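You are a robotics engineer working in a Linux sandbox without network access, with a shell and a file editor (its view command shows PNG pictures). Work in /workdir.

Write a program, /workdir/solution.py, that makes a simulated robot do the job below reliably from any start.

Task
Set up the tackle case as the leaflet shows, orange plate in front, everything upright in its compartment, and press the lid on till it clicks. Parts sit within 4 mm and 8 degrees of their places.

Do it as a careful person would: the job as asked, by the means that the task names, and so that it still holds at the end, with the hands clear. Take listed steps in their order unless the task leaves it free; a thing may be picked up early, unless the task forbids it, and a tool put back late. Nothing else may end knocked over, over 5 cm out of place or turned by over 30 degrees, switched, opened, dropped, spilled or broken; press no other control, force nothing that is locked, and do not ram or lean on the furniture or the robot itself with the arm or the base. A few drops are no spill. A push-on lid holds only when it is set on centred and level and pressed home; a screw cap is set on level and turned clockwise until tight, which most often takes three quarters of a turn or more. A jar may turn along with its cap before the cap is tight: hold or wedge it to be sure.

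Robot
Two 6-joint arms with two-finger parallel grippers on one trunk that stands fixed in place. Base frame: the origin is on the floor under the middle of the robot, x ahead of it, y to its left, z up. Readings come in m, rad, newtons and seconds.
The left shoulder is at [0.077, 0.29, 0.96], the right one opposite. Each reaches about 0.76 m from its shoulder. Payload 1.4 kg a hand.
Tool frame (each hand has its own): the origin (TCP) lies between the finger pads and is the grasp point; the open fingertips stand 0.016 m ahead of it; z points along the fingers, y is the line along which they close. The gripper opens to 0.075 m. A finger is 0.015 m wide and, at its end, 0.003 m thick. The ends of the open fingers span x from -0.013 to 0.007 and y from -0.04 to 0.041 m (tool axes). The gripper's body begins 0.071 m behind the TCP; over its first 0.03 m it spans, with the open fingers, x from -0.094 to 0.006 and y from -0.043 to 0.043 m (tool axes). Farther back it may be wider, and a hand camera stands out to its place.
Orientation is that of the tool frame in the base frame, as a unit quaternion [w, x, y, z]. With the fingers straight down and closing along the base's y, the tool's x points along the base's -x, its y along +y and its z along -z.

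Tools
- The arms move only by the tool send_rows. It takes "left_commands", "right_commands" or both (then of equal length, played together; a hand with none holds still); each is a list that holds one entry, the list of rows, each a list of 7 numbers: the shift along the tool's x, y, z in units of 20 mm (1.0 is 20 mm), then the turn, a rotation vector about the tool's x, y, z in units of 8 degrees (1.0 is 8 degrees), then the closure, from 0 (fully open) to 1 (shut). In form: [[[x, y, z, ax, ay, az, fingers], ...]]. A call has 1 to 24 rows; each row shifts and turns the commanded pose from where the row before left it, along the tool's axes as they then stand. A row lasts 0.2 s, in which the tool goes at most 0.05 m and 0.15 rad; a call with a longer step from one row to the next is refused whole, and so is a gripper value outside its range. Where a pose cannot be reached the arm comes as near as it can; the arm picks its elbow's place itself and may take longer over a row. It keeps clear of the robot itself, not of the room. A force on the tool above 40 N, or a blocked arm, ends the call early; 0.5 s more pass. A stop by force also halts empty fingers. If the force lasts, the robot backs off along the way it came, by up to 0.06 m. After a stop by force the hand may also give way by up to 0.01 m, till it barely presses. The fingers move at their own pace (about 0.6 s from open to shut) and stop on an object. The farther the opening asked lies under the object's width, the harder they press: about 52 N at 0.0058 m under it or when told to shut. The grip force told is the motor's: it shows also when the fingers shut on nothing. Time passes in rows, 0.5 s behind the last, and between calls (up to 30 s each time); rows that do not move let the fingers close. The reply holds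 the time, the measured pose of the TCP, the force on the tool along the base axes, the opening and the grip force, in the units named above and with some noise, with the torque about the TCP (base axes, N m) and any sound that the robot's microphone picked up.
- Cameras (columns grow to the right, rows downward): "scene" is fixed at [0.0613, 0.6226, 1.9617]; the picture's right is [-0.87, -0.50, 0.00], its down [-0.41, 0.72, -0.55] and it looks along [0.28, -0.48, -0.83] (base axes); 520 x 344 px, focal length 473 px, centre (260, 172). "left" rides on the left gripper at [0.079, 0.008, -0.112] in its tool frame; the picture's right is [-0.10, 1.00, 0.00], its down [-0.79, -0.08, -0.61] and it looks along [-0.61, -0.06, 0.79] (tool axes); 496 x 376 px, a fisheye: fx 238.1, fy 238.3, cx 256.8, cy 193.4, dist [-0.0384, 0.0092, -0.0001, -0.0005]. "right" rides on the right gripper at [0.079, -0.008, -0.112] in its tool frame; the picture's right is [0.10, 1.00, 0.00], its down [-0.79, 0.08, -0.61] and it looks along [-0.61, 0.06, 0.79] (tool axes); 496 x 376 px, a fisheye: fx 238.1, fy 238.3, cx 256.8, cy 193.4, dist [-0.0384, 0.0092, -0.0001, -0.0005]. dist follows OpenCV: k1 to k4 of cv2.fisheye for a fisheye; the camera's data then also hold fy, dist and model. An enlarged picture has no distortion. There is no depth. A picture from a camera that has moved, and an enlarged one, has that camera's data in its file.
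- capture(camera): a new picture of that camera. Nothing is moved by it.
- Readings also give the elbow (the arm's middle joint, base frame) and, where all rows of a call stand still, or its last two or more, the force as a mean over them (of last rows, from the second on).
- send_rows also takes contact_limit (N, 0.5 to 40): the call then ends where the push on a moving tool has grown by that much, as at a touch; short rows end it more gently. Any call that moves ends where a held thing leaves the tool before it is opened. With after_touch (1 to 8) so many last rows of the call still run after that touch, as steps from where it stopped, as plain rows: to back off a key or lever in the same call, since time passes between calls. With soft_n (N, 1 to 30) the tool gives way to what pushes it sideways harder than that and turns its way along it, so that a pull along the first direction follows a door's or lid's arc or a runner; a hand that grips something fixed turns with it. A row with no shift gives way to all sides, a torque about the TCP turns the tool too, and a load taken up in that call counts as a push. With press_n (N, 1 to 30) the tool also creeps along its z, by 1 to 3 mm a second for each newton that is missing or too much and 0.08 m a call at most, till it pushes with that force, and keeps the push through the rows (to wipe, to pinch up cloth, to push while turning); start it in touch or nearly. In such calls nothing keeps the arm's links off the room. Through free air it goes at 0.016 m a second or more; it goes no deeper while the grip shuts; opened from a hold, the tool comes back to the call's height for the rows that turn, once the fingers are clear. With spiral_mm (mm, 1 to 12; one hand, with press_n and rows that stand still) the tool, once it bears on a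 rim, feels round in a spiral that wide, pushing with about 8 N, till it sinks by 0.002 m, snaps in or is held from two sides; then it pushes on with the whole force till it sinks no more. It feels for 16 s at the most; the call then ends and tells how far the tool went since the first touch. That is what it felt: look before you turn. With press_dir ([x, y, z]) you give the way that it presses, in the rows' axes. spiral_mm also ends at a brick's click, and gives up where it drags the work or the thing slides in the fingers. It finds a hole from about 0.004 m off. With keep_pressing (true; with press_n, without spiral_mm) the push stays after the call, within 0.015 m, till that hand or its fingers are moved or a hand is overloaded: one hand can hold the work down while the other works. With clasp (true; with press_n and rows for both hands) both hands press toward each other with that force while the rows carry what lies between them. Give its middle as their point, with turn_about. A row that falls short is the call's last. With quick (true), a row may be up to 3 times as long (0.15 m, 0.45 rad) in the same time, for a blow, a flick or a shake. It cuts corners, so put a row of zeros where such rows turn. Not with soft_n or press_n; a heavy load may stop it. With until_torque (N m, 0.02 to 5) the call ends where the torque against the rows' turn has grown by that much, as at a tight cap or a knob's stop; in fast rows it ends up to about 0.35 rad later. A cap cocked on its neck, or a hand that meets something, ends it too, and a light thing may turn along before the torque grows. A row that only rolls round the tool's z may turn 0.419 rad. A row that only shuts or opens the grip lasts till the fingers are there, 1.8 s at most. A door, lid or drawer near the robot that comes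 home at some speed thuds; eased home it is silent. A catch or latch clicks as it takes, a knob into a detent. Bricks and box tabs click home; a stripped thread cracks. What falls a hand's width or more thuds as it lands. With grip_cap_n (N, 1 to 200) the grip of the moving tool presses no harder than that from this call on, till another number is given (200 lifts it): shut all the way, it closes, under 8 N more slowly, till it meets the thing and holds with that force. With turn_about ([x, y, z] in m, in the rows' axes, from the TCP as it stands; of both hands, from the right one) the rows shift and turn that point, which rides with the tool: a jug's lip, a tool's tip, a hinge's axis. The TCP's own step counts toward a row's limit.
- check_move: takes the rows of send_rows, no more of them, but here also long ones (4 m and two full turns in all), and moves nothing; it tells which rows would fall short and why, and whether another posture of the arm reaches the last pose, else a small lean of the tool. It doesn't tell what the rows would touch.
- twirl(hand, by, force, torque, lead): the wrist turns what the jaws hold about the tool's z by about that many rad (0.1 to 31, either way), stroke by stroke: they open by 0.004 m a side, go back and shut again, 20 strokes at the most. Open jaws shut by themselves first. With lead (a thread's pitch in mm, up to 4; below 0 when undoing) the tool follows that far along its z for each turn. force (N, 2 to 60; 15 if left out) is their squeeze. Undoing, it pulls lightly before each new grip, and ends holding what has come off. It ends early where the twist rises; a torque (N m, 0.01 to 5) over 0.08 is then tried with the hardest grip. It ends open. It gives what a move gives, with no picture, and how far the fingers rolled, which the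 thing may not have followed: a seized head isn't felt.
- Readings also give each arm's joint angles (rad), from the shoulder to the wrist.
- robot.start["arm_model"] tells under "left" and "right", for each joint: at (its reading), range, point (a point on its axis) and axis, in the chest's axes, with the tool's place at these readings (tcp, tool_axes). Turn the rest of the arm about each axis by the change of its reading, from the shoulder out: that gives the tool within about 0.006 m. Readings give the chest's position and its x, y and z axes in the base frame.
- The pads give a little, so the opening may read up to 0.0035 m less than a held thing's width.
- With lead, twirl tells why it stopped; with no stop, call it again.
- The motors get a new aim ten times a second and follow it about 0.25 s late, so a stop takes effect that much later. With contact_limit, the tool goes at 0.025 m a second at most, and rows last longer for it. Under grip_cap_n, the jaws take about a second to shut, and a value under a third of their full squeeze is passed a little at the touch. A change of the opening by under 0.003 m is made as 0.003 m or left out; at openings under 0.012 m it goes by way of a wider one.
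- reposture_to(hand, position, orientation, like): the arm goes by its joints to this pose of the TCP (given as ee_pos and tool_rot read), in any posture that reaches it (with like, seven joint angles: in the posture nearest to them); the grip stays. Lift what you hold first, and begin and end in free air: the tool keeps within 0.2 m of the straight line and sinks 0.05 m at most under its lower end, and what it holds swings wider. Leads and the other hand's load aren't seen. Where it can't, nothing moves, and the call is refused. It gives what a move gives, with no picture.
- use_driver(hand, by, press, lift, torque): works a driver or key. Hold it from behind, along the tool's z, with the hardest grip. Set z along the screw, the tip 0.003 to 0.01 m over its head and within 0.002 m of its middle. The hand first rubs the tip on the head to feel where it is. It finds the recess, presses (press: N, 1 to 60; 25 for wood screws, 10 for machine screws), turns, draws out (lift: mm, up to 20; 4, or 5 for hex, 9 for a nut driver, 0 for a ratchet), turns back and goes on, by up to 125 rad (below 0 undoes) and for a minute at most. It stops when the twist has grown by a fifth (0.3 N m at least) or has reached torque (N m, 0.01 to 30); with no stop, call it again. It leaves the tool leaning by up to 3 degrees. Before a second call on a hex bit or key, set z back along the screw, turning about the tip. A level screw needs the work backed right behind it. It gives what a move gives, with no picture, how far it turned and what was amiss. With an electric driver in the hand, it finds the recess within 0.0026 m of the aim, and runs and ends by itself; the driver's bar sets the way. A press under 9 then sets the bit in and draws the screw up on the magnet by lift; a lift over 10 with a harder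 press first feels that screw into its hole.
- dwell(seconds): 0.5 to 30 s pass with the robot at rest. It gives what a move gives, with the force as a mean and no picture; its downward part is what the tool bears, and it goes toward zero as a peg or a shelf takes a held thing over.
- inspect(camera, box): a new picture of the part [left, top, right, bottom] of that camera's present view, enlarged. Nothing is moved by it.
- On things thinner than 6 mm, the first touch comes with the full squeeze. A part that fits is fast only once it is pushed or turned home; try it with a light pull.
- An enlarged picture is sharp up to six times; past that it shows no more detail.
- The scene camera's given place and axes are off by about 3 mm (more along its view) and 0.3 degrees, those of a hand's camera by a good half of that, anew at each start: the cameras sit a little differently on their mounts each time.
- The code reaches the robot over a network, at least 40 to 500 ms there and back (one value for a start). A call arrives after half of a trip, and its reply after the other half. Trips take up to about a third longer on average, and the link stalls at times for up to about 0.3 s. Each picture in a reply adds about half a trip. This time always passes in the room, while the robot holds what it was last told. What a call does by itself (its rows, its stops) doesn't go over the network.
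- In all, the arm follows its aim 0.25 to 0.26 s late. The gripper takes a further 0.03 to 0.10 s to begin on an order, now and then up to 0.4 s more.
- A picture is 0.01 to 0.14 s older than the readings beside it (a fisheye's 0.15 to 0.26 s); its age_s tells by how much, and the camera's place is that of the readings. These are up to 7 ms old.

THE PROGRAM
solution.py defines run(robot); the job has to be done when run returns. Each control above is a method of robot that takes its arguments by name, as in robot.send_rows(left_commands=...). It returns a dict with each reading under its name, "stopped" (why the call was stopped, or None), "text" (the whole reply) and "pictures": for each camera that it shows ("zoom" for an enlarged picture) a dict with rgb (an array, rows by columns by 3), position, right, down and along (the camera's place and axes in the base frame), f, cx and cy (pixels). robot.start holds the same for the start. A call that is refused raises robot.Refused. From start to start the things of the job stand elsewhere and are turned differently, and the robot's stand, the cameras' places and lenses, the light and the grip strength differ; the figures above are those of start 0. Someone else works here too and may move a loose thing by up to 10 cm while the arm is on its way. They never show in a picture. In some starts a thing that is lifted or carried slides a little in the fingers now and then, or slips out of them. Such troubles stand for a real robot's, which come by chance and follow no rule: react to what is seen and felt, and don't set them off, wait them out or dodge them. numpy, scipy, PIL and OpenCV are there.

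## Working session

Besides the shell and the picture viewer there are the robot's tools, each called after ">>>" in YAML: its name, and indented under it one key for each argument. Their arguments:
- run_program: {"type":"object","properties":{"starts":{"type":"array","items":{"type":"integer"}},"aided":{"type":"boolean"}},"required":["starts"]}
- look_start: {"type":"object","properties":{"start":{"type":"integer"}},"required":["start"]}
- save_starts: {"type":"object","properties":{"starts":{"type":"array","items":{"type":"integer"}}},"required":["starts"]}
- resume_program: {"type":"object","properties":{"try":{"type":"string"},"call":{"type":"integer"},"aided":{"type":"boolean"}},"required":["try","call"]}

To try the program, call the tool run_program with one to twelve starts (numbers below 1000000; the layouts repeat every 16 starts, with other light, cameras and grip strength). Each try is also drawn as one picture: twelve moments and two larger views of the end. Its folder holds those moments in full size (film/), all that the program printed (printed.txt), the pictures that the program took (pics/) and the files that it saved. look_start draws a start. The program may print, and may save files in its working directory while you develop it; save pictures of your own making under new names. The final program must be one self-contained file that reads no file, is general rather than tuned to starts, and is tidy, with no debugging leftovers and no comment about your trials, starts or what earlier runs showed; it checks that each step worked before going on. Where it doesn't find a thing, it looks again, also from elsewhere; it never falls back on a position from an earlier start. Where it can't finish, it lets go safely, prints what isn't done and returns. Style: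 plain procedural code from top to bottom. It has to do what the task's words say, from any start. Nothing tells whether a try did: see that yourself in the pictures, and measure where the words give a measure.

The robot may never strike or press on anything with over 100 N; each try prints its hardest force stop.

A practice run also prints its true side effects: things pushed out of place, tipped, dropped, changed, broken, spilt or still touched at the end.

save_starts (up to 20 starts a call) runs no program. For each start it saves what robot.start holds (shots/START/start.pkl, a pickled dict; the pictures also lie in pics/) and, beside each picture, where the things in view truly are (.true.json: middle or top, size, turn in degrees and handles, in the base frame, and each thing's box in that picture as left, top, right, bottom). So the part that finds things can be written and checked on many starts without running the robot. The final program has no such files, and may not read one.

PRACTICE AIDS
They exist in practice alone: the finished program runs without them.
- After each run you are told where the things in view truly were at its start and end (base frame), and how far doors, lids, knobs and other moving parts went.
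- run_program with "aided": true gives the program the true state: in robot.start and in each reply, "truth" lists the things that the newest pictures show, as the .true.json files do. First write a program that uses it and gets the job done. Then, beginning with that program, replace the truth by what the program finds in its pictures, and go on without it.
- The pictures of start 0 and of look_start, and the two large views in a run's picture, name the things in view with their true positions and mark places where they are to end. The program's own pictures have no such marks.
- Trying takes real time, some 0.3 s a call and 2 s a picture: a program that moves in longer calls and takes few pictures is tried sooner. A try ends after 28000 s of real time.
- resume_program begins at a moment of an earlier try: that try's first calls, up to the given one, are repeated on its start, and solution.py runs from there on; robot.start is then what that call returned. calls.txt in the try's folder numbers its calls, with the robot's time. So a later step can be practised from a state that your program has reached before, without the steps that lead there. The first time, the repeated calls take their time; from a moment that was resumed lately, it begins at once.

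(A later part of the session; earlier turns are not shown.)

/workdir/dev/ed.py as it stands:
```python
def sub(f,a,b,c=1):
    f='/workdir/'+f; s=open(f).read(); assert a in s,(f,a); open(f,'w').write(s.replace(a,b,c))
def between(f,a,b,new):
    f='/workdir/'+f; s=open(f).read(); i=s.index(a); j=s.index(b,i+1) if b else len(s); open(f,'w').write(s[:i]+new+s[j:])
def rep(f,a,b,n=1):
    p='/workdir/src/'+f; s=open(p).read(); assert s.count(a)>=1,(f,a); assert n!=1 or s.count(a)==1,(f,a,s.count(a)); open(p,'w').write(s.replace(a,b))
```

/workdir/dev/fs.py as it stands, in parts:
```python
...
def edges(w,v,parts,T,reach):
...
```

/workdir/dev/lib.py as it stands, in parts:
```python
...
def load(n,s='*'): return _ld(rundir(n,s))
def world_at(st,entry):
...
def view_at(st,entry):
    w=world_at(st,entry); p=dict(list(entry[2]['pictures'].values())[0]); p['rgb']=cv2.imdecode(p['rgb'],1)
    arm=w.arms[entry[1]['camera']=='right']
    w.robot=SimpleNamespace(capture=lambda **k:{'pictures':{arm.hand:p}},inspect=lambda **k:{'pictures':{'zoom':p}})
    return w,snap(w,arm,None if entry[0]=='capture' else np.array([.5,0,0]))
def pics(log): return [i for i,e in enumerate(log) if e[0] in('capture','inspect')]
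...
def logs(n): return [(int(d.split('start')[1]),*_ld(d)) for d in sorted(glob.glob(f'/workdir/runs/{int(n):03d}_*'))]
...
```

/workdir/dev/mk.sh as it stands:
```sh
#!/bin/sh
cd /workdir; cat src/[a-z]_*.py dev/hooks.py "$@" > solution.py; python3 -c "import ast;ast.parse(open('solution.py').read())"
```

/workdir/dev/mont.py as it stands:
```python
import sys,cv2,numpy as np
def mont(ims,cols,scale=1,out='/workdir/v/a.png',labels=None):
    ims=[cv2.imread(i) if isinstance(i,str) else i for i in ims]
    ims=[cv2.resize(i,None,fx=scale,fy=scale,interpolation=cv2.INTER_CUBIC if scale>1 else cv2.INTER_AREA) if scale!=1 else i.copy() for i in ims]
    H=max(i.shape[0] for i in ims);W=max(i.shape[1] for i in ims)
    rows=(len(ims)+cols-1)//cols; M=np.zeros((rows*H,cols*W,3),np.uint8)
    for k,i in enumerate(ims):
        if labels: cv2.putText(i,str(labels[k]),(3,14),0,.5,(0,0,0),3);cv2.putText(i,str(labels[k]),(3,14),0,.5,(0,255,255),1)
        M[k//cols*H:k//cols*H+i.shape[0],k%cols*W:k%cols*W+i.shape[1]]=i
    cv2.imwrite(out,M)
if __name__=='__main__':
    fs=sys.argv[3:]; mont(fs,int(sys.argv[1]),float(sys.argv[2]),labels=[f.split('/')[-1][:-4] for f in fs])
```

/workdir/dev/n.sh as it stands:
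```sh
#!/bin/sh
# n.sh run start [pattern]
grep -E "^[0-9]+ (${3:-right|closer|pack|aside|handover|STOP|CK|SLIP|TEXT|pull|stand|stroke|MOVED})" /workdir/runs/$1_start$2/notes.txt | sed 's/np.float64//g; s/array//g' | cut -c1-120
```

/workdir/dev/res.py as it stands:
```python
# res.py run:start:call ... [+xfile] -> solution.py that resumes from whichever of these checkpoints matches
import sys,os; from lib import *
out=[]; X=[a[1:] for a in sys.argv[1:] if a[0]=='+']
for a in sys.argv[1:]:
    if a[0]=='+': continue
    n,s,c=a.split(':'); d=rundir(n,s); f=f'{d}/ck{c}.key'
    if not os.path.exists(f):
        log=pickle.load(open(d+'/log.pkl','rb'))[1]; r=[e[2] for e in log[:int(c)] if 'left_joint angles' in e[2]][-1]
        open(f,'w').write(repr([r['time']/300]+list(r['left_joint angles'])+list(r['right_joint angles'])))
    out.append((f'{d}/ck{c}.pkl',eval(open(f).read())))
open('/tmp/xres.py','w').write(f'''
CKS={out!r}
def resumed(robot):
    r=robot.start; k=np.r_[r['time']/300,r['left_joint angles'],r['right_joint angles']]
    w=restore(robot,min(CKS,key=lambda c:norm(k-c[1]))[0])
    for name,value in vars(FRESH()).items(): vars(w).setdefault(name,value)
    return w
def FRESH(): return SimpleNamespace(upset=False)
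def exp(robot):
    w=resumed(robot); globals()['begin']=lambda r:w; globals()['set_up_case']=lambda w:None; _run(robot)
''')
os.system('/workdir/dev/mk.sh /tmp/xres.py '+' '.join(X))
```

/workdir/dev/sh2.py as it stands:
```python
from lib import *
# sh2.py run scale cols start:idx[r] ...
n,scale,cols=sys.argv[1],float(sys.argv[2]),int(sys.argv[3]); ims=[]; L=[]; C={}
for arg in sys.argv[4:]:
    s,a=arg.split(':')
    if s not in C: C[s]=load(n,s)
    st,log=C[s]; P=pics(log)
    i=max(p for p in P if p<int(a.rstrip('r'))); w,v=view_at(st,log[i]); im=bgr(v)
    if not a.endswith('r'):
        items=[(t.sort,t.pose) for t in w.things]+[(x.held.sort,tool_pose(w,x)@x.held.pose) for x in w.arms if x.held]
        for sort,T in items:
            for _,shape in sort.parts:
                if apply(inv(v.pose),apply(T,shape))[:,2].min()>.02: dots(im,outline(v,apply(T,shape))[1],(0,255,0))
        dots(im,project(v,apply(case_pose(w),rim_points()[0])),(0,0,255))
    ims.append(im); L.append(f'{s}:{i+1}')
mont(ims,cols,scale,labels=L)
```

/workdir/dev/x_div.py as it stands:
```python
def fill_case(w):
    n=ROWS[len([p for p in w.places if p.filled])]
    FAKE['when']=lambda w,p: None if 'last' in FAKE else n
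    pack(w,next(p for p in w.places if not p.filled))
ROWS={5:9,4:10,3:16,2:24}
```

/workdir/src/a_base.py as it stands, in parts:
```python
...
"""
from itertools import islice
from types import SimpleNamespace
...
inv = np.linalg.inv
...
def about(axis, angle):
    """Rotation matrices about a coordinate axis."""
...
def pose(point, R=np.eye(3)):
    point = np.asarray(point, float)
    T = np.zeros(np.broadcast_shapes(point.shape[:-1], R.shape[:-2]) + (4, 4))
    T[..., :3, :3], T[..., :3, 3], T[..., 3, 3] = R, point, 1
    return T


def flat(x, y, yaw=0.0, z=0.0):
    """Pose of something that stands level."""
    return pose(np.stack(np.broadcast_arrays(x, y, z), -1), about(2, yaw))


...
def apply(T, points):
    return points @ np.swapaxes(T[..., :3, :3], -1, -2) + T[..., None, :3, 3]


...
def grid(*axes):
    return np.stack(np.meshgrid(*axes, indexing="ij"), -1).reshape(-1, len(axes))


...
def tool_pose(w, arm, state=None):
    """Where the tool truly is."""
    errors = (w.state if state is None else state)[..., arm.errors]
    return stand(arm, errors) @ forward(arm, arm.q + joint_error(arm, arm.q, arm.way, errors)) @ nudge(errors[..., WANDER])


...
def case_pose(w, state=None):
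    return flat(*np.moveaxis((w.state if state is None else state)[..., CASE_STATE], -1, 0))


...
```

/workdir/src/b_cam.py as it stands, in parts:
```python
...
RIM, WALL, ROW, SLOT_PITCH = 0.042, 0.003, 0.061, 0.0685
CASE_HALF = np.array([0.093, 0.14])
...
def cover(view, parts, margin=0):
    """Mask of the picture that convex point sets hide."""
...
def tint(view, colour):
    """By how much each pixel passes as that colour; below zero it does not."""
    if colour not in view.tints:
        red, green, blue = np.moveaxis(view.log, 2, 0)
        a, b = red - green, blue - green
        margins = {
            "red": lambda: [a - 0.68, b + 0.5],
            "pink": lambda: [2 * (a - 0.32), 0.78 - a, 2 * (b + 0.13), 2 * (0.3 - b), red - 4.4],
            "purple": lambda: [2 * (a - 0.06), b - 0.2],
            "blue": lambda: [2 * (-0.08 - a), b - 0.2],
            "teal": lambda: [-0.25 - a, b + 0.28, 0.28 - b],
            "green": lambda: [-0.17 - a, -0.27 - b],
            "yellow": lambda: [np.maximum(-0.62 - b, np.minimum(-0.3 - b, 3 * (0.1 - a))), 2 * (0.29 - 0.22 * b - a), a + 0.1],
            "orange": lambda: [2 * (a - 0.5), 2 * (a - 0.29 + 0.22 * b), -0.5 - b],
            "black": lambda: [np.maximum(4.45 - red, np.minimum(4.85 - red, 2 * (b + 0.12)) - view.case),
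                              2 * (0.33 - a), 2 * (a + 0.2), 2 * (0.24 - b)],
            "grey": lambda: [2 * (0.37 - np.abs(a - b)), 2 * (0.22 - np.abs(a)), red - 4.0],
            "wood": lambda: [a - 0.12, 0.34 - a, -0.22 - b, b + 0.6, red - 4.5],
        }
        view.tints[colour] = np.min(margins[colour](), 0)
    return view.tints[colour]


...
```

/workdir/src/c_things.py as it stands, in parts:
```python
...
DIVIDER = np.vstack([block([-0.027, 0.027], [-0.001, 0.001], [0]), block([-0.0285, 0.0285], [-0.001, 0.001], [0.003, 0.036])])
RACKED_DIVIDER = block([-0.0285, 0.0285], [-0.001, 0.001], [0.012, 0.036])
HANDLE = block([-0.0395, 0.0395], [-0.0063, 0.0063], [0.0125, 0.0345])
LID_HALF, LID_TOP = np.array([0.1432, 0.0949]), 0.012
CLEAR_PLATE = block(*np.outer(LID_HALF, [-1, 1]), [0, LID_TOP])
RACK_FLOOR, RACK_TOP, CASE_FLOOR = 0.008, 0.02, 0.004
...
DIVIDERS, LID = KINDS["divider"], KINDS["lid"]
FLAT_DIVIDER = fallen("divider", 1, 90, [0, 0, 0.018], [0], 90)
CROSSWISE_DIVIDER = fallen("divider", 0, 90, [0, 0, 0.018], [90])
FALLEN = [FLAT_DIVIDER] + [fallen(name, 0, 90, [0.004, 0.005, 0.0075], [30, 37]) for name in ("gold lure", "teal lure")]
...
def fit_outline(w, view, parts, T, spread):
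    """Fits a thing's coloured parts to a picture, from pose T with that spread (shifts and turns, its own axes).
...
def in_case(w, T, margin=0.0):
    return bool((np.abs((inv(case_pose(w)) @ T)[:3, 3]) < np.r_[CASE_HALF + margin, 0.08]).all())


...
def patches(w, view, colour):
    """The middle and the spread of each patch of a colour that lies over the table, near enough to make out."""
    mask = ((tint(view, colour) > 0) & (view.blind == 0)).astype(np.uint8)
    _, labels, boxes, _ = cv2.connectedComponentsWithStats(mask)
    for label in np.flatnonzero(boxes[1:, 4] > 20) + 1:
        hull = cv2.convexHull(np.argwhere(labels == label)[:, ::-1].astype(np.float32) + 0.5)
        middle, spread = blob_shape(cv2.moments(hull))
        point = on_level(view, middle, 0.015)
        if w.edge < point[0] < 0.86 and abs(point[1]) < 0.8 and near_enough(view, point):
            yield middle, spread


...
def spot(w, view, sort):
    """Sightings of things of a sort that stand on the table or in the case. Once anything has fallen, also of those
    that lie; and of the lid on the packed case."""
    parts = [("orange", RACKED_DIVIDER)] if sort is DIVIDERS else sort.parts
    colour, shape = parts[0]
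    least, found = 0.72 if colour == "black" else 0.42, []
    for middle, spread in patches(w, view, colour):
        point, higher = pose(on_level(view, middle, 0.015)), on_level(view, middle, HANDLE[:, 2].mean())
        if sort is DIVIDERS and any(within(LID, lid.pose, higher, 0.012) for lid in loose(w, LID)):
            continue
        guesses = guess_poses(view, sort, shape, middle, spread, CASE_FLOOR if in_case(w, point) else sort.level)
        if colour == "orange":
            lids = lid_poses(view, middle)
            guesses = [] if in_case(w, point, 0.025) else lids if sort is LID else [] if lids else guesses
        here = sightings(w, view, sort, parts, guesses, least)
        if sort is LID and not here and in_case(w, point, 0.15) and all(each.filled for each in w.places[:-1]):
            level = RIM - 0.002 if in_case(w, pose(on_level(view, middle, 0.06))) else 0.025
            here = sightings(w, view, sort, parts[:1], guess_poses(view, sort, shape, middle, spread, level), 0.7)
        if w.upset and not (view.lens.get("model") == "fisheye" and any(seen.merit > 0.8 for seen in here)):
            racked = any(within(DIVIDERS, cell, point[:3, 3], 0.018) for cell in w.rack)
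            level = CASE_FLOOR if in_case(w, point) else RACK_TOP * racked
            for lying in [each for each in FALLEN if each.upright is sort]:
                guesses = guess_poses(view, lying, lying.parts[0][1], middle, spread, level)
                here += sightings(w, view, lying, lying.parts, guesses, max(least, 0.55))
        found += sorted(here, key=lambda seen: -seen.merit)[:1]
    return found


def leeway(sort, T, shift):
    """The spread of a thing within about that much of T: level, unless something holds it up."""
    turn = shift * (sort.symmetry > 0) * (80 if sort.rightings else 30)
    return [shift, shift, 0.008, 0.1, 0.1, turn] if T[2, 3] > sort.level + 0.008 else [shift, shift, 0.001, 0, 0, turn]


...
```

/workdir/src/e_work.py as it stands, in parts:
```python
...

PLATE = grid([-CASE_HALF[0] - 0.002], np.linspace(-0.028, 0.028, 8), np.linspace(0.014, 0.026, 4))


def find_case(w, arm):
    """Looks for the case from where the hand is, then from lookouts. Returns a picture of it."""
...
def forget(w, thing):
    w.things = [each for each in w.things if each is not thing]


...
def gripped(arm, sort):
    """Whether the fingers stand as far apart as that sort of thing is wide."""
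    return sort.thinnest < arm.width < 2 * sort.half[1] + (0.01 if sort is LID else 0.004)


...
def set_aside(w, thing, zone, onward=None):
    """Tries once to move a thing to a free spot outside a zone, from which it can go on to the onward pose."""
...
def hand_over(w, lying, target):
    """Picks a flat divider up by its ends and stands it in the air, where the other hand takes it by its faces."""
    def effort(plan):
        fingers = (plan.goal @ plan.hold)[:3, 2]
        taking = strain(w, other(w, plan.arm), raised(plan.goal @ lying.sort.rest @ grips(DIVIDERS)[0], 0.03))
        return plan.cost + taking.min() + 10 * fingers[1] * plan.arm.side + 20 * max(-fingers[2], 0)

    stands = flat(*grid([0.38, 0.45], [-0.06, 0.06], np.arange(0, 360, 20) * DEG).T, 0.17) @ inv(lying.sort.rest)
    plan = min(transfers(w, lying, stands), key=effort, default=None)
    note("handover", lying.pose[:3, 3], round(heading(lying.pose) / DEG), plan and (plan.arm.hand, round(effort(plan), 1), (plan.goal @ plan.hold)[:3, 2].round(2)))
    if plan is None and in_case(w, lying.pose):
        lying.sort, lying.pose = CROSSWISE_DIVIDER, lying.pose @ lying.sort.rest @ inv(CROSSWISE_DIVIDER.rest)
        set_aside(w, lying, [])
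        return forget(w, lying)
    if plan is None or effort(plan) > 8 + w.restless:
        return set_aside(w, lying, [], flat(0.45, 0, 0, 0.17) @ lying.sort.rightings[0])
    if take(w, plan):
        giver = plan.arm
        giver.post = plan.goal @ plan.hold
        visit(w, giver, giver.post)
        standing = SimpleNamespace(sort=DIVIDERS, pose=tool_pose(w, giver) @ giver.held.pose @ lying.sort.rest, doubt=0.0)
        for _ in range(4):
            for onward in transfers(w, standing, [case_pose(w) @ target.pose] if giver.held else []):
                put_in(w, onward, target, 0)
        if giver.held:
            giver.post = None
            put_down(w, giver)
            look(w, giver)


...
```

>>> resume_program:
  try: "047_start133"
  call: 319
  aided: true

```text
start 133: the program ran to its end; ended at 1115 s after 285 calls; force stops 0; side effects: none; picture: runs/053_start133/film.png
truly, at the start (base frame, m): tackle case middle [0.55, -0.027, 0.761], turned -93.0 degrees; divider middle [0.37, -0.3, 0.766], turned -90.0 degrees; divider middle [0.37, -0.336, 0.766], turned -90.0 degrees; divider middle [0.37, -0.372, 0.766], turned -90.0 degrees; divider middle [0.37, -0.408, 0.766], turned -90.0 degrees; divider middle [0.37, -0.444, 0.766], turned -90.0 degrees; divider middle [0.37, -0.48, 0.766], turned -90.0 degrees; gold jigging lure middle [0.732, 0.192, 0.748], turned 174.0 degrees; teal jigging lure middle [0.373, 0.132, 0.748], turned -150.0 degrees; green bait pot middle [0.4, 0.018, 0.752], turned -116.0 degrees; blue line spool middle [0.43, 0.358, 0.749], turned -168.0 degrees; blue line spool middle [0.362, -0.198, 0.749], turned -180.0 degrees; black bait pot middle [0.519, 0.335, 0.752], turned -29.0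 degrees; red bobber middle [0.308, -0.36, 0.757], turned 5.0 degrees; yellow bobber middle [0.551, 0.241, 0.757], turned -88.0 degrees; pink depth weight middle [0.607, 0.185, 0.755], turned 61.0 degrees
truly, at the end (base frame, m): tackle case middle [0.444, -0.014, 0.761], turned -90.0 degrees; divider middle [0.427, -0.282, 0.741], turned -43.0 degrees; divider middle [0.384, -0.014, 0.762], turned -90.0 degrees; divider middle [0.385, 0.055, 0.762], turned -90.0 degrees; divider middle [0.445, -0.082, 0.762], turned -90.0 degrees; divider middle [0.507, -0.014, 0.762], turned -90.0 degrees; divider middle [0.446, 0.055, 0.762], turned -90.0 degrees; gold jigging lure middle [0.732, 0.192, 0.748], turned 174.0 degrees; teal jigging lure middle [0.395, 0.184, 0.748], turned -180.0 degrees; green bait pot middle [0.396, 0.243, 0.752], turned -86.0 degrees; blue line spool middle [0.362, -0.198, 0.749], turned -180.0 degrees; black bait pot middle [0.519, 0.335, 0.752], turned -29.0 degrees; red bobber middle [0.308, -0.36, 0.757], turned 5.0 degrees; yellow bobber middle [0.551, 0.241, 0.757], turned -88.0 degrees; pink depth weight middle [0.607, 0.185, 0.755], turned 61.0 degrees; purple depth weight middle [0.482, 0.164, 0.755], turned 97.0 degrees
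Stopped: the divider could not be put in its place. Not in place: divider, gold lure, teal lure, green pot, spool, spool, black pot, red bobber, yellow bobber, pink weight, purple weight, lid
```

```bash
cd /workdir; dev/n.sh 053 133 . | head -70
```

```text
0 CK 319
0 pack divider ('right', ([ 0.357, -0.296]), (0.2), 15)
4 measure 0.95 1 0.99
7 measure 0.84 1 0.97
10 sunk [ 0.5 -0.1  0.5 -3.6  9.   4.2]
11 width 0.0016
14 SLIP [ 0.366 -0.212  0.097]
28 seated 0 0
29 measure 0.42 0.96 0
30 measure 0.2 0.86 0
35 closer [('divider at 90, 90', (0.97))]
40 seated 0 0
41 measure 0.39 1 0
42 measure 0.23 0.88 0
42 handover [ 0.36  -0.311  0.024] -91 ('right', (-7.9), ([ 0.  ,  1.  , -0.03]))
49 measure 0.96 1 1
52 measure 1 1 0.99
55 sunk [ 0.1 -1.3  0.2  2.8 -3.7  0.9]
57 width 0.0597
59 STOP stopped in row 5 (right hand): the held thing left the tool; the commanded pose is now the measured one
60 SLIP [ 0.422 -0.061  0.159]
72 seated 0 0
73 measure 0.22 1 0
74 measure 0.29 0.88 0
79 closer [('divider at 90, 90', (1.0))]
79 aside black pot at 85, 0 [ 0.463 -0.037] None
82 closer [('black pot', (1.0))]
87 seated 0 0
88 measure 0.16 1 0
89 measure 0.28 0.88 0
89 handover [ 0.418 -0.28  -0.001] 135 None
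89 aside divider at 90, 90 [ 0.418 -0.28 ] None
94 closer [('divider at 90, 90', (1.0))]
99 seated 0 0
100 measure 0.2 1 0
101 measure 0.29 0.89 0
101 handover [ 0.418 -0.28  -0.001] 135 None
101 aside divider at 90, 90 [ 0.418 -0.28 ] None
106 closer [('divider at 90, 90', (1.0))]
111 seated 0 0
112 measure 0.24 1 0
113 measure 0.25 0.89 0
113 handover [ 0.418 -0.279 -0.   ] 135 None
113 aside divider at 90, 90 [ 0.418 -0.279] None
118 closer [('divider at 90, 90', (1.0))]
123 seated 0 0
124 measure 0.19 1 0
125 measure 0.24 0.89 0
125 handover [ 0.418 -0.28  -0.001] 135 None
125 aside divider at 90, 90 [ 0.418 -0.28 ] None
130 closer [('divider at 90, 90', (1.0))]
135 seated 0 0
136 measure 0.19 1 0
137 measure 0.23 0.89 0
137 handover [ 0.418 -0.28  -0.001] 135 None
137 aside divider at 90, 90 [ 0.418 -0.28 ] None
142 closer [('divider at 90, 90', (1.0))]
142 aside black pot at 85, 0 [0.522 0.049] ('left', ([0.39 , 0.486]), (3.1))
147 measure 0.09 0.77 0.03
150 seated 0 0
151 measure 0.2 1 0
152 measure 0.29 0.89 0
152 handover [ 0.418 -0.28  -0.001] 135 None
152 aside divider at 90, 90 [ 0.418 -0.28 ] None
157 closer [('divider at 90, 90', (1.0))]
162 seated 0 0
163 measure 0.2 1 0
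164 measure 0.32 0.89 0
164 handover [ 0.418 -0.279 -0.001] 135 None
164 aside divider at 90, 90 [ 0.418 -0.279] None
```

```bash
cd /workdir/dev; python3 sh2.py 53 0.65 4 133:35 133:49 133:53 133:64r 133:68 133:79 133:146 133:147; python3 - <<'E'
from lib import *
st,log=load(53,133)
for i in range(54,61):
    r=log[i][2]; print(i,log[i][0],r.get('right_gripper_width'),r.get('right_finger_force'),r.get('right_ee_pos'),len(log[i][1].get('right_commands',[[]])[0]),[ (t['centre'],t['tilt']) for t in r.get('truth',[]) if t['name']=='divider'][:1])
E
```

```text
54 send_rows 0.0749 0.1 [0.3674, -0.3115, 0.7808] 2 [([0.371, -0.314, 0.761], 90)]
55 send_rows 0.0749 0.0 [0.3699, -0.3121, 0.7772] 2 [([0.371, -0.314, 0.761], 90)]
56 send_rows 0.0597 12.0 [0.3696, -0.3123, 0.7758] 4 [([0.372, -0.314, 0.761], 90)]
57 send_rows 0.0597 11.6 [0.3678, -0.312, 0.821] 8 [([0.37, -0.314, 0.804], 104)]
58 send_rows 0.0597 11.7 [0.4186, -0.0995, 0.8873] 21 [([0.427, -0.282, 0.741], 90)]
59 send_rows 0.0308 0.1 [0.4269, -0.0606, 0.9053] 20 [([0.427, -0.282, 0.741], 90)]
60 reposture_to 0.0187 0.0 [0.4267, -0.0607, 0.9052] 0 [([0.427, -0.282, 0.741], 90)]
```

View /workdir/v/a.png

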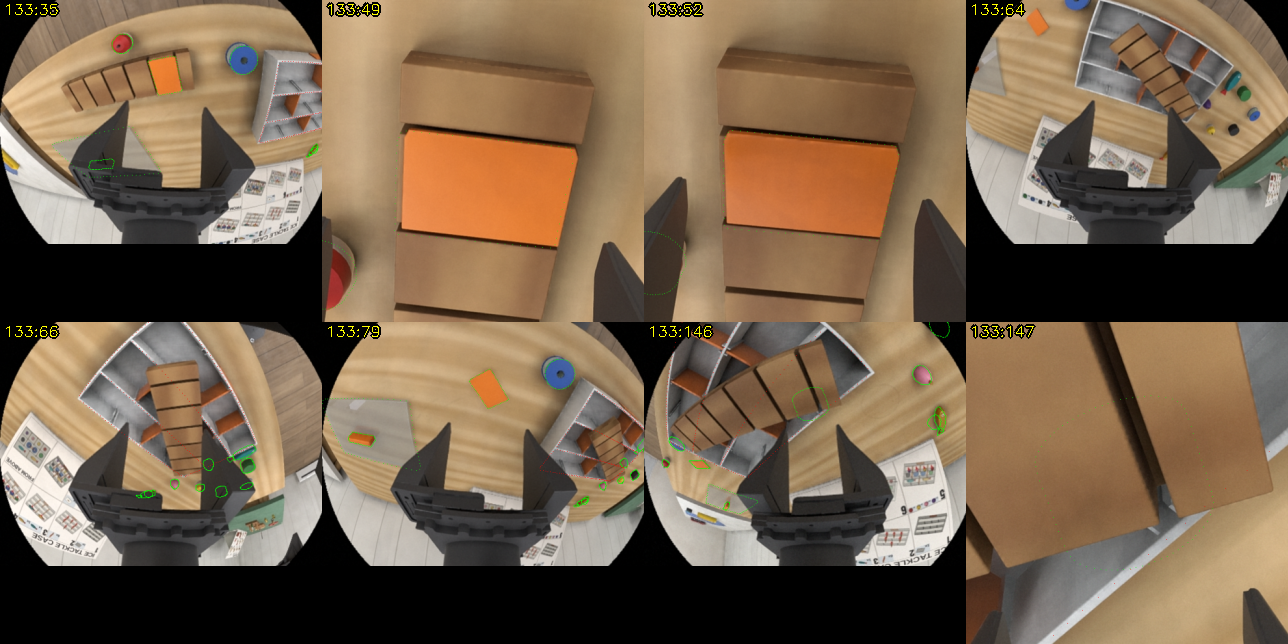

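```bash
cd /workdir; cat > /tmp/e4.py <<'E'
import sys; sys.path.insert(0,'/workdir/dev')
from ed import *
rep('e_work.py','''    return sort.thinnest < arm.width < 2 * sort.half[1] + (0.01 if sort is LID else 0.004)''',
'''    return sort.thinnest < arm.width < 2 * sort.half[1] + (0.01 if sort is LID else 0.001 if sort.height < 0.005 else 0.004)''')
rep('e_work.py','''    stands = flat(*grid([0.38, 0.45], [-0.06, 0.06]''','''    if lying.pose[2, 3] > 0.01 or in_case(w, lying.pose):
        lying.sort, lying.pose = CROSSWISE_DIVIDER, lying.pose @ lying.sort.rest @ inv(CROSSWISE_DIVIDER.rest)
        set_aside(w, lying, [])
        return forget(w, lying)
    stands = flat(*grid([0.38, 0.45], [-0.06, 0.06]''')
rep('e_work.py','''    if plan is None and in_case(w, lying.pose):
        lying.sort, lying.pose = CROSSWISE_DIVIDER, lying.pose @ lying.sort.rest @ inv(CROSSWISE_DIVIDER.rest)
        set_aside(w, lying, [])
        return forget(w, lying)
''','')
rep('e_work.py','''where the other hand takes it by its faces."""''','''where the other hand takes it by its faces.
    One that lies on the rack or in the case is first moved to the table by its long edges."""''')
rep('c_things.py','''            level = CASE_FLOOR if in_case(w, point) else RACK_TOP * racked
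            for lying in [each for each in FALLEN if each.upright is sort]:
                guesses''','''            levels = [CASE_FLOOR, RIM][:1 + (sort is DIVIDERS)] if in_case(w, point) else [RACK_TOP * racked]
            for lying, level in product([each for each in FALLEN if each.upright is sort], levels):
                guesses''')
rep('a_base.py','from itertools import islice','from itertools import islice, product')
E
python3 /tmp/e4.py;  python3 dev/res.py 47:131:336 47:133:319 +dev/x_fake.py +dev/x_div.py
```

```text
(no output)
```

>>> resume_program:
  try: "047_start133"
  call: 319
  aided: true

```text
start 133: the program ran to its end; ended at 1153 s after 323 calls; force stops 0; side effects: none; picture: runs/054_start133/film.png
truly, at the start (base frame, m): tackle case middle [0.55, -0.027, 0.761], turned -93.0 degrees; divider middle [0.37, -0.3, 0.766], turned -90.0 degrees; divider middle [0.37, -0.336, 0.766], turned -90.0 degrees; divider middle [0.37, -0.372, 0.766], turned -90.0 degrees; divider middle [0.37, -0.408, 0.766], turned -90.0 degrees; divider middle [0.37, -0.444, 0.766], turned -90.0 degrees; divider middle [0.37, -0.48, 0.766], turned -90.0 degrees; gold jigging lure middle [0.732, 0.192, 0.748], turned 174.0 degrees; teal jigging lure middle [0.373, 0.132, 0.748], turned -150.0 degrees; green bait pot middle [0.4, 0.018, 0.752], turned -116.0 degrees; blue line spool middle [0.43, 0.358, 0.749], turned -168.0 degrees; blue line spool middle [0.362, -0.198, 0.749], turned -180.0 degrees; black bait pot middle [0.519, 0.335, 0.752], turned -29.0 degrees; red bobber middle [0.308, -0.36, 0.757], turned 5.0 degrees; yellow bobber middle [0.551, 0.241, 0.757], turned -88.0 degrees; pink depth weight middle [0.607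, 0.185, 0.755], turned 61.0 degrees
truly, at the end (base frame, m): tackle case middle [0.443, -0.014, 0.761], turned -90.0 degrees; divider middle [0.435, -0.338, 0.741], turned -60.0 degrees; divider middle [0.384, -0.014, 0.762], turned -90.0 degrees; divider middle [0.384, 0.055, 0.762], turned -90.0 degrees; divider middle [0.445, -0.082, 0.762], turned -90.0 degrees; divider middle [0.506, -0.013, 0.762], turned -90.0 degrees; divider middle [0.445, 0.054, 0.762], turned -90.0 degrees; gold jigging lure middle [0.732, 0.192, 0.748], turned 174.0 degrees; teal jigging lure middle [0.395, 0.184, 0.748], turned -180.0 degrees; green bait pot middle [0.396, 0.243, 0.752], turned -86.0 degrees; blue line spool middle [0.362, -0.198, 0.749], turned -180.0 degrees; black bait pot middle [0.519, 0.335, 0.752], turned -29.0 degrees; red bobber middle [0.308, -0.36, 0.757], turned 5.0 degrees; yellow bobber middle [0.551, 0.241, 0.757], turned -88.0 degrees; pink depth weight middle [0.607, 0.185, 0.755], turned 61.0 degrees; purple depth weight middle [0.482, 0.164, 0.755], turned 97.0 degrees
Stopped: the divider could not be put in its place. Not in place: divider, gold lure, teal lure, green pot, spool, spool, black pot, red bobber, yellow bobber, pink weight, purple weight, lid
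```

```bash
cd /workdir; dev/n.sh 054 133 . | grep -v "seated 0 0" | head -60
```

```text
0 CK 319
0 pack divider ('right', ([ 0.357, -0.296]), (0.2), 15)
4 measure 0.95 1 0.98
7 measure 0.86 1 0.95
10 sunk [ 0.6 -0.3  0.2  0.   6.3  1.9]
11 width 0.0016
14 SLIP [ 0.367 -0.213  0.097]
29 measure 0.36 1 0
30 measure 0.22 0.85 0
34 closer [('divider at 90, 90', (0.87)), ('divider at 90, 90', (0.67))]
39 measure 0.41 0.96 0
40 measure 0.22 0.86 0
45 closer [('divider at 90, 90', (0.87))]
51 measure 0.36 1 0
52 measure 0.21 0.85 0
57 closer [('divider at 90, 90', (0.93)), ('divider at 90, 90', (0.9)), ('divider at 90, 90', (0.85)), ('divider at 90, 
63 measure 0.39 0.96 0
64 measure 0.2 0.86 0
69 closer [('divider at 90, 90', (0.93)), ('divider at 90, 90', (0.85)), ('divider at 90, 90', (0.72))]
75 measure 0.34 1 0
76 measure 0.21 0.85 0
79 closer [('divider at 90, 90', (0.93)), ('divider at 90, 90', (0.72))]
83 measure 0.36 1 0
84 measure 0.2 0.86 0
89 closer [('divider at 90, 90', (0.93)), ('divider at 90, 90', (0.75))]
95 measure 0.39 1 0
96 measure 0.25 0.85 0
100 closer [('divider at 90, 90', (0.93))]
105 measure 0.38 1 0
106 measure 0.19 0.86 0
106 handover [ 0.426 -0.335 -0.001] -60 None
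106 aside divider at 90, 90 [ 0.426 -0.335] None
111 closer [('divider at 90, 90', (0.93)), ('divider at 90, 90', (0.83))]
117 measure 0.43 0.95 0
118 measure 0.25 0.85 0
122 closer [('divider at 90, 90', (0.93))]
127 measure 0.39 0.96 0
128 measure 0.19 0.86 0
128 handover [ 0.426 -0.335 -0.001] -60 None
128 aside divider at 90, 90 [ 0.426 -0.335] None
133 closer [('divider at 90, 90', (0.95)), ('divider', (0.53))]
139 measure 0.34 1 0
140 measure 0.23 0.86 0
140 pack divider ('right', ([ 0.36, -0.33]), (1.9), 25)
147 measure 0.62 1 0.56
150 measure 0.64 1 0.61
153 sunk [ 2.   0.  -0.6  2.6  4.9 -3.5]
154 width 0
157 up 0.018 [ -8.3  -0.5 -18. ]
164 measure 0.38 1 0
165 measure 0.23 0.86 0
165 pack divider ('right', ([ 0.362, -0.33 ]), (0.6), 15)
171 measure 0.69 1 0.6
174 measure 0.68 1 0.56
177 sunk [-0.2  0.1 -0.9  1.8 -2.  -2.9]
178 width 0
181 up 0.018 [ -5.6  -0.1 -18.3]
188 measure 0.41 1 0
189 measure 0.22 0.86 0
194 closer [('divider at 90, 90', (0.95)), ('divider', (0.53))]
```

```bash
cd /workdir/dev; python3 sh2.py 54 0.65 4 133:34 133:33r 133:45 133:57 133:100 133:133 133:147 133:146r
```

```text
(no output)
```

View /workdir/v/a.png

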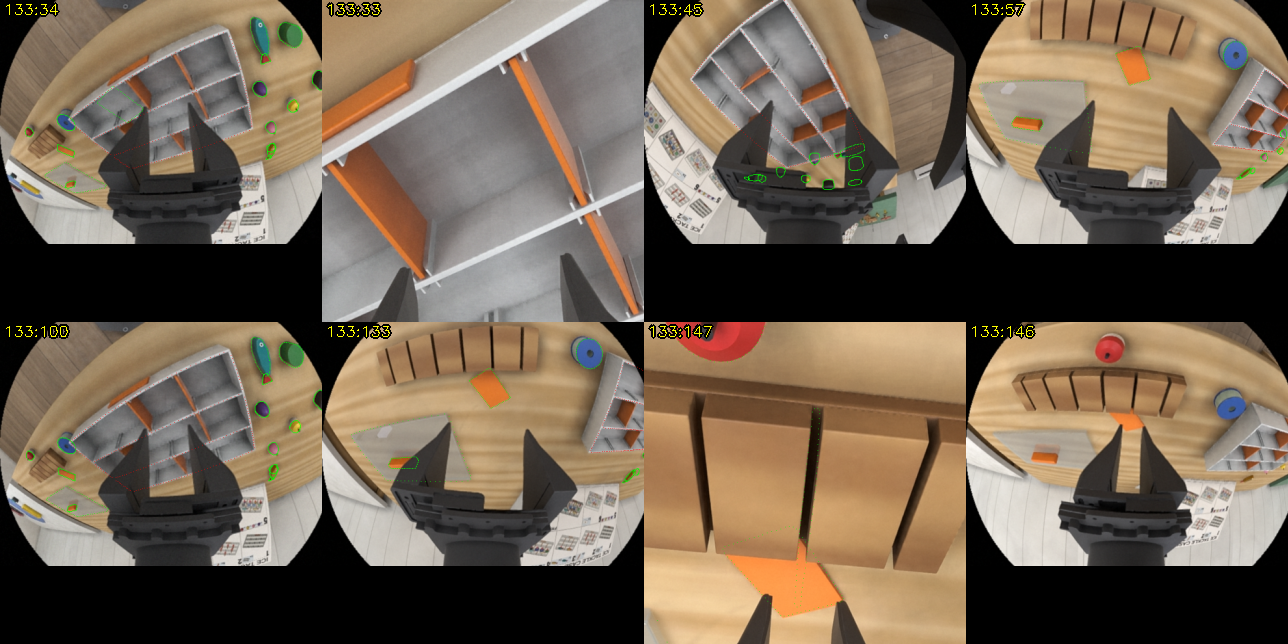

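```bash
cd /workdir/dev; cat > t.py <<'E'
from lib import *
R=[]
for s,st,log in logs(47):
    r=[]
    for i in pics(log):
        if log[i][0]=='inspect' and 130<i<420:
            w,v=view_at(st,log[i]); Ts=[t.pose for t in w.things if t.sort is DIVIDERS]+[tool_pose(w,a)@a.held.pose for a in w.arms if a.held and a.held.sort is DIVIDERS]+[case_pose(w)@p.pose for p in w.places[:6] if p.filled]
            Ts=[T for T in Ts if apply(inv(v.pose),apply(T,DIVIDER))[:,2].min()>.03]
            if not Ts: continue
            m=(cover(v,[apply(T,RACKED_DIVIDER+[0,0,0])[:] for T in Ts])>0)&(tint(v,'orange')>0)&(v.blind==0)
            if m.sum()>300: r.append(np.percentile(v.log[...,0][m],[2,10,50]))
    print(s,len(r),np.min(r,0))
st,log=load(54,133); w,v=view_at(st,log[146]); m=(tint(v,'orange')>0)&(v.blind==0); m[300:]=0; print(np.percentile(v.log[...,0][m],[10,50,75,90,98]))
E
python3 t.py
```

```text
100 25 [4.116 4.447 4.719]
119 22 [4.076 4.533 4.788]
130 24 [4.204 4.475 4.636]
131 23 [4.301 4.571 4.753]
132 25 [3.978 4.264 4.566]
133 28 [4.135 4.436 4.789]
134 26 [4.478 4.733 4.872]
135 24 [3.092 4.129 4.7  ]
[3.214 3.455 3.607 3.728 3.854]
```

```bash
cd /workdir; cat > /tmp/e5.py <<'E'
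import sys; sys.path.insert(0,'/workdir/dev')
from ed import *
rep('b_cam.py','''2 * (a - 0.29 + 0.22 * b), -0.5 - b],''','''2 * (a - 0.29 + 0.22 * b), -0.5 - b, red - 3.9],''')
rep('c_things.py','''    mask = ((tint(view, colour) > 0) & (view.blind == 0)).astype(np.uint8)
''','''    mask = ((tint(view, colour) > 0) & (view.blind == 0)).astype(np.uint8)
    if colour == "orange" and not all(each.filled for each in w.places[:6]):
        known = [PLATE] + [apply(each.pose, DIVIDER) for each in w.places[:6] if each.filled]
        mask &= 1 - cover(view, [apply(case_pose(w), points) for points in known], int(view.lens["f"] / 80))
''')
rep('e_work.py','''PLATE = grid([-CASE_HALF[0] - 0.002], np.linspace(-0.028, 0.028, 8), np.linspace(0.014, 0.026, 4))


''','\n')
rep('c_things.py','''LID_HALF, LID_TOP =''','''PLATE = grid([-CASE_HALF[0] - 0.002], np.linspace(-0.028, 0.028, 8), np.linspace(0.014, 0.026, 4))
LID_HALF, LID_TOP =''')
rep('e_work.py','''    if lying.pose[2, 3] > 0.01 or in_case(w, lying.pose):
        lying.sort, lying.pose = CROSSWISE_DIVIDER, lying.pose @ lying.sort.rest @ inv(CROSSWISE_DIVIDER.rest)
        set_aside(w, lying, [])
        return forget(w, lying)
''','')
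rep('e_work.py','''    if plan is None or effort(plan) > 8 + w.restless:
''','''    if plan is None or lying.pose[2, 3] > 0.01:
        lying.sort, lying.pose = CROSSWISE_DIVIDER, lying.pose @ lying.sort.rest @ inv(CROSSWISE_DIVIDER.rest)
        set_aside(w, lying, [])
        return forget(w, lying)
    if effort(plan) > 8 + w.restless:
''')
rep('e_work.py','One that lies on the rack or in the case is first moved to the table by its long edges.','One whose ends are not free is first moved by its long edges.')
E
python3 /tmp/e5.py;  python3 dev/res.py 47:131:336 47:133:319 +dev/x_fake.py +dev/x_div.py; sed -n '/^# ----.*looking/,+5p' src/e_work.py
```

```text
# ---------------------------------------------------------------- looking


def find_case(w, arm):
    """Looks for the case from where the hand is, then from lookouts. Returns a picture of it."""
    for place in [None] + CASE_LOOKOUTS:
```

>>> resume_program:
  try: "047_start133"
  call: 319
  aided: true

```text
start 133: the program ran to its end; ended at 807 s after 157 calls; force stops 0; side effects: none; picture: runs/055_start133/film.png
truly, at the start (base frame, m): tackle case middle [0.55, -0.027, 0.761], turned -93.0 degrees; divider middle [0.37, -0.3, 0.766], turned -90.0 degrees; divider middle [0.37, -0.336, 0.766], turned -90.0 degrees; divider middle [0.37, -0.372, 0.766], turned -90.0 degrees; divider middle [0.37, -0.408, 0.766], turned -90.0 degrees; divider middle [0.37, -0.444, 0.766], turned -90.0 degrees; divider middle [0.37, -0.48, 0.766], turned -90.0 degrees; gold jigging lure middle [0.732, 0.192, 0.748], turned 174.0 degrees; teal jigging lure middle [0.373, 0.132, 0.748], turned -150.0 degrees; green bait pot middle [0.4, 0.018, 0.752], turned -116.0 degrees; blue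 line spool middle [0.43, 0.358, 0.749], turned -168.0 degrees; blue line spool middle [0.362, -0.198, 0.749], turned -180.0 degrees; black bait pot middle [0.519, 0.335, 0.752], turned -29.0 degrees; red bobber middle [0.308, -0.36, 0.757], turned 5.0 degrees; yellow bobber middle [0.551, 0.241, 0.757], turned -88.0 degrees; pink depth weight middle [0.607, 0.185, 0.755], turned 61.0 degrees
truly, at the end (base frame, m): tackle case middle [0.443, -0.014, 0.761], turned -90.0 degrees; divider middle [0.384, -0.083, 0.762], turned 90.0 degrees; divider middle [0.384, -0.014, 0.762], turned -90.0 degrees; divider middle [0.384, 0.055, 0.762], turned -90.0 degrees; divider middle [0.445, -0.082, 0.762], turned -90.0 degrees; divider middle [0.506, -0.013, 0.762], turned -90.0 degrees; divider middle [0.445, 0.054, 0.762], turned -90.0 degrees; gold jigging lure middle [0.732, 0.192, 0.748], turned 174.0 degrees; teal jigging lure middle [0.395, 0.184, 0.748], turned -180.0 degrees; green bait pot middle [0.396, 0.243, 0.752], turned -86.0 degrees; blue line spool middle [0.43, 0.358, 0.749], turned -168.0 degrees; blue line spool middle [0.362, -0.198, 0.749], turned -180.0 degrees; black bait pot middle [0.519, 0.335, 0.752], turned -29.0 degrees; red bobber middle [0.308, -0.36, 0.757], turned 5.0 degrees; yellow bobber middle [0.551, 0.241, 0.757], turned -88.0 degrees; pink depth weight middle [0.607, 0.185, 0.755], turned 61.0 degrees
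```

```bash
cd /workdir; dev/n.sh 055 133 . | grep -v -E "seated 0 0|measure .* 0$" | head -60
```

```text
0 CK 319
0 pack divider ('right', ([ 0.357, -0.296]), (0.2), 15)
4 measure 0.95 1 0.99
7 measure 0.85 1 0.97
10 sunk [ 0.3  0.5  0.2 -3.5  7.2  4. ]
11 width 0.0016
14 SLIP [ 0.364 -0.212  0.096]
35 closer [('divider at 90, 90', (1.0))]
42 handover [ 0.36  -0.315  0.023] -90 ('right', (-8.1), ([ 0.  ,  1.  , -0.03]))
42 aside divider at 90, 0 [ 0.36  -0.315] ('right', ([ 0.48 , -0.264]), (0.2))
48 measure 1 1 1
51 measure 1 1 1
54 sunk [-0.6  0.3 -0.2  4.7 -0.3 -2.4]
56 width 0.0355
61 measure 0.86 0.67 0.8
61 grip [ 0.2  0.2 -0.4 -3.4 -0.4 -6.4]
67 laid [ 2.5  0.2  2.  -0.4 -8.8  0.7]
70 up 0.04 [ -0.    0.5 -26.1]
85 closer [('divider at 90, 90', (1.0))]
92 handover [ 0.481 -0.262 -0.001] 0 ('right', (-7.7), ([ 0.  ,  1.  , -0.03]))
98 measure 1 1 1
101 measure 1 1 1
104 sunk [ 2.4 -0.3  1.3 -1.6 12.2 -3.7]
106 width 0.0562
114 measure 1 0.38 0.07
118 measure 1 0.26 0.16
121 measure 1 0.5 0.98
124 sunk [-0.4 -1.3  0.7  6.4 -4.7 -5.7]
125 width 0.0016
128 up 0.075 [ -0.4   0.4 -27. ]
140 measure 0.93 0.77 1
140 watched [ 0.1 -0.   0.5 -0.  14.5 -0. ]
143 slot [  0.1  -1.3  34.9   1.1 -57.2   0.8]
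144 slot [ -0.2  -0.9  33.2   3.6 -54.9   0.7]
145 slot [-0.3 -0.3 21.9 -0.7 -6.2  9.2]
147 depth -1.046
150 up 0.016 [ -4.7   0.7 -15.7]
153 seated 1 0
153 CK 472
```

```bash
cd /workdir/dev; python3 - <<'E'
from lib import *
st,log=load(55,133); print([ (t['centre'],t['tilt'],t['yaw']) for t in log[-1][2].get('truth',[]) if t['name']=='divider'][:1])
w,v=view_at(st,log[83]); print(log[83][0])
for i in (83,97,100):
    w,v=view_at(st,log[i]); T=[t.pose for t in world_at(st,log[97]).things if t.sort is FLAT_DIVIDER][0]
    for k in (0,1):
        U=T@FLAT_DIVIDER.rest@pose([0,0,.018])@pose([0,0,0],about(1,np.pi*k))@pose([0,0,-.018])@inv(FLAT_DIVIDER.rest)
        print(i,k,fit_outline(w,v,FLAT_DIVIDER.parts,U,leeway(FLAT_DIVIDER,U,.003))[1:])
E
cd /workdir; dev/mk.sh
```

```text
[([0.384, -0.083, 0.762], 0, 90.0)]
inspect
83 0 (np.float64(1.0), np.float64(1.0))
83 1 (np.float64(0.8933333333333333), np.float64(1.0))
97 0 (np.float64(1.0), np.float64(1.0))
97 1 (np.float64(0.8933333333333333), np.float64(1.0))
100 0 (np.float64(1.0), np.float64(1.0))
100 1 (np.float64(0.918918918918919), np.float64(1.0))
```

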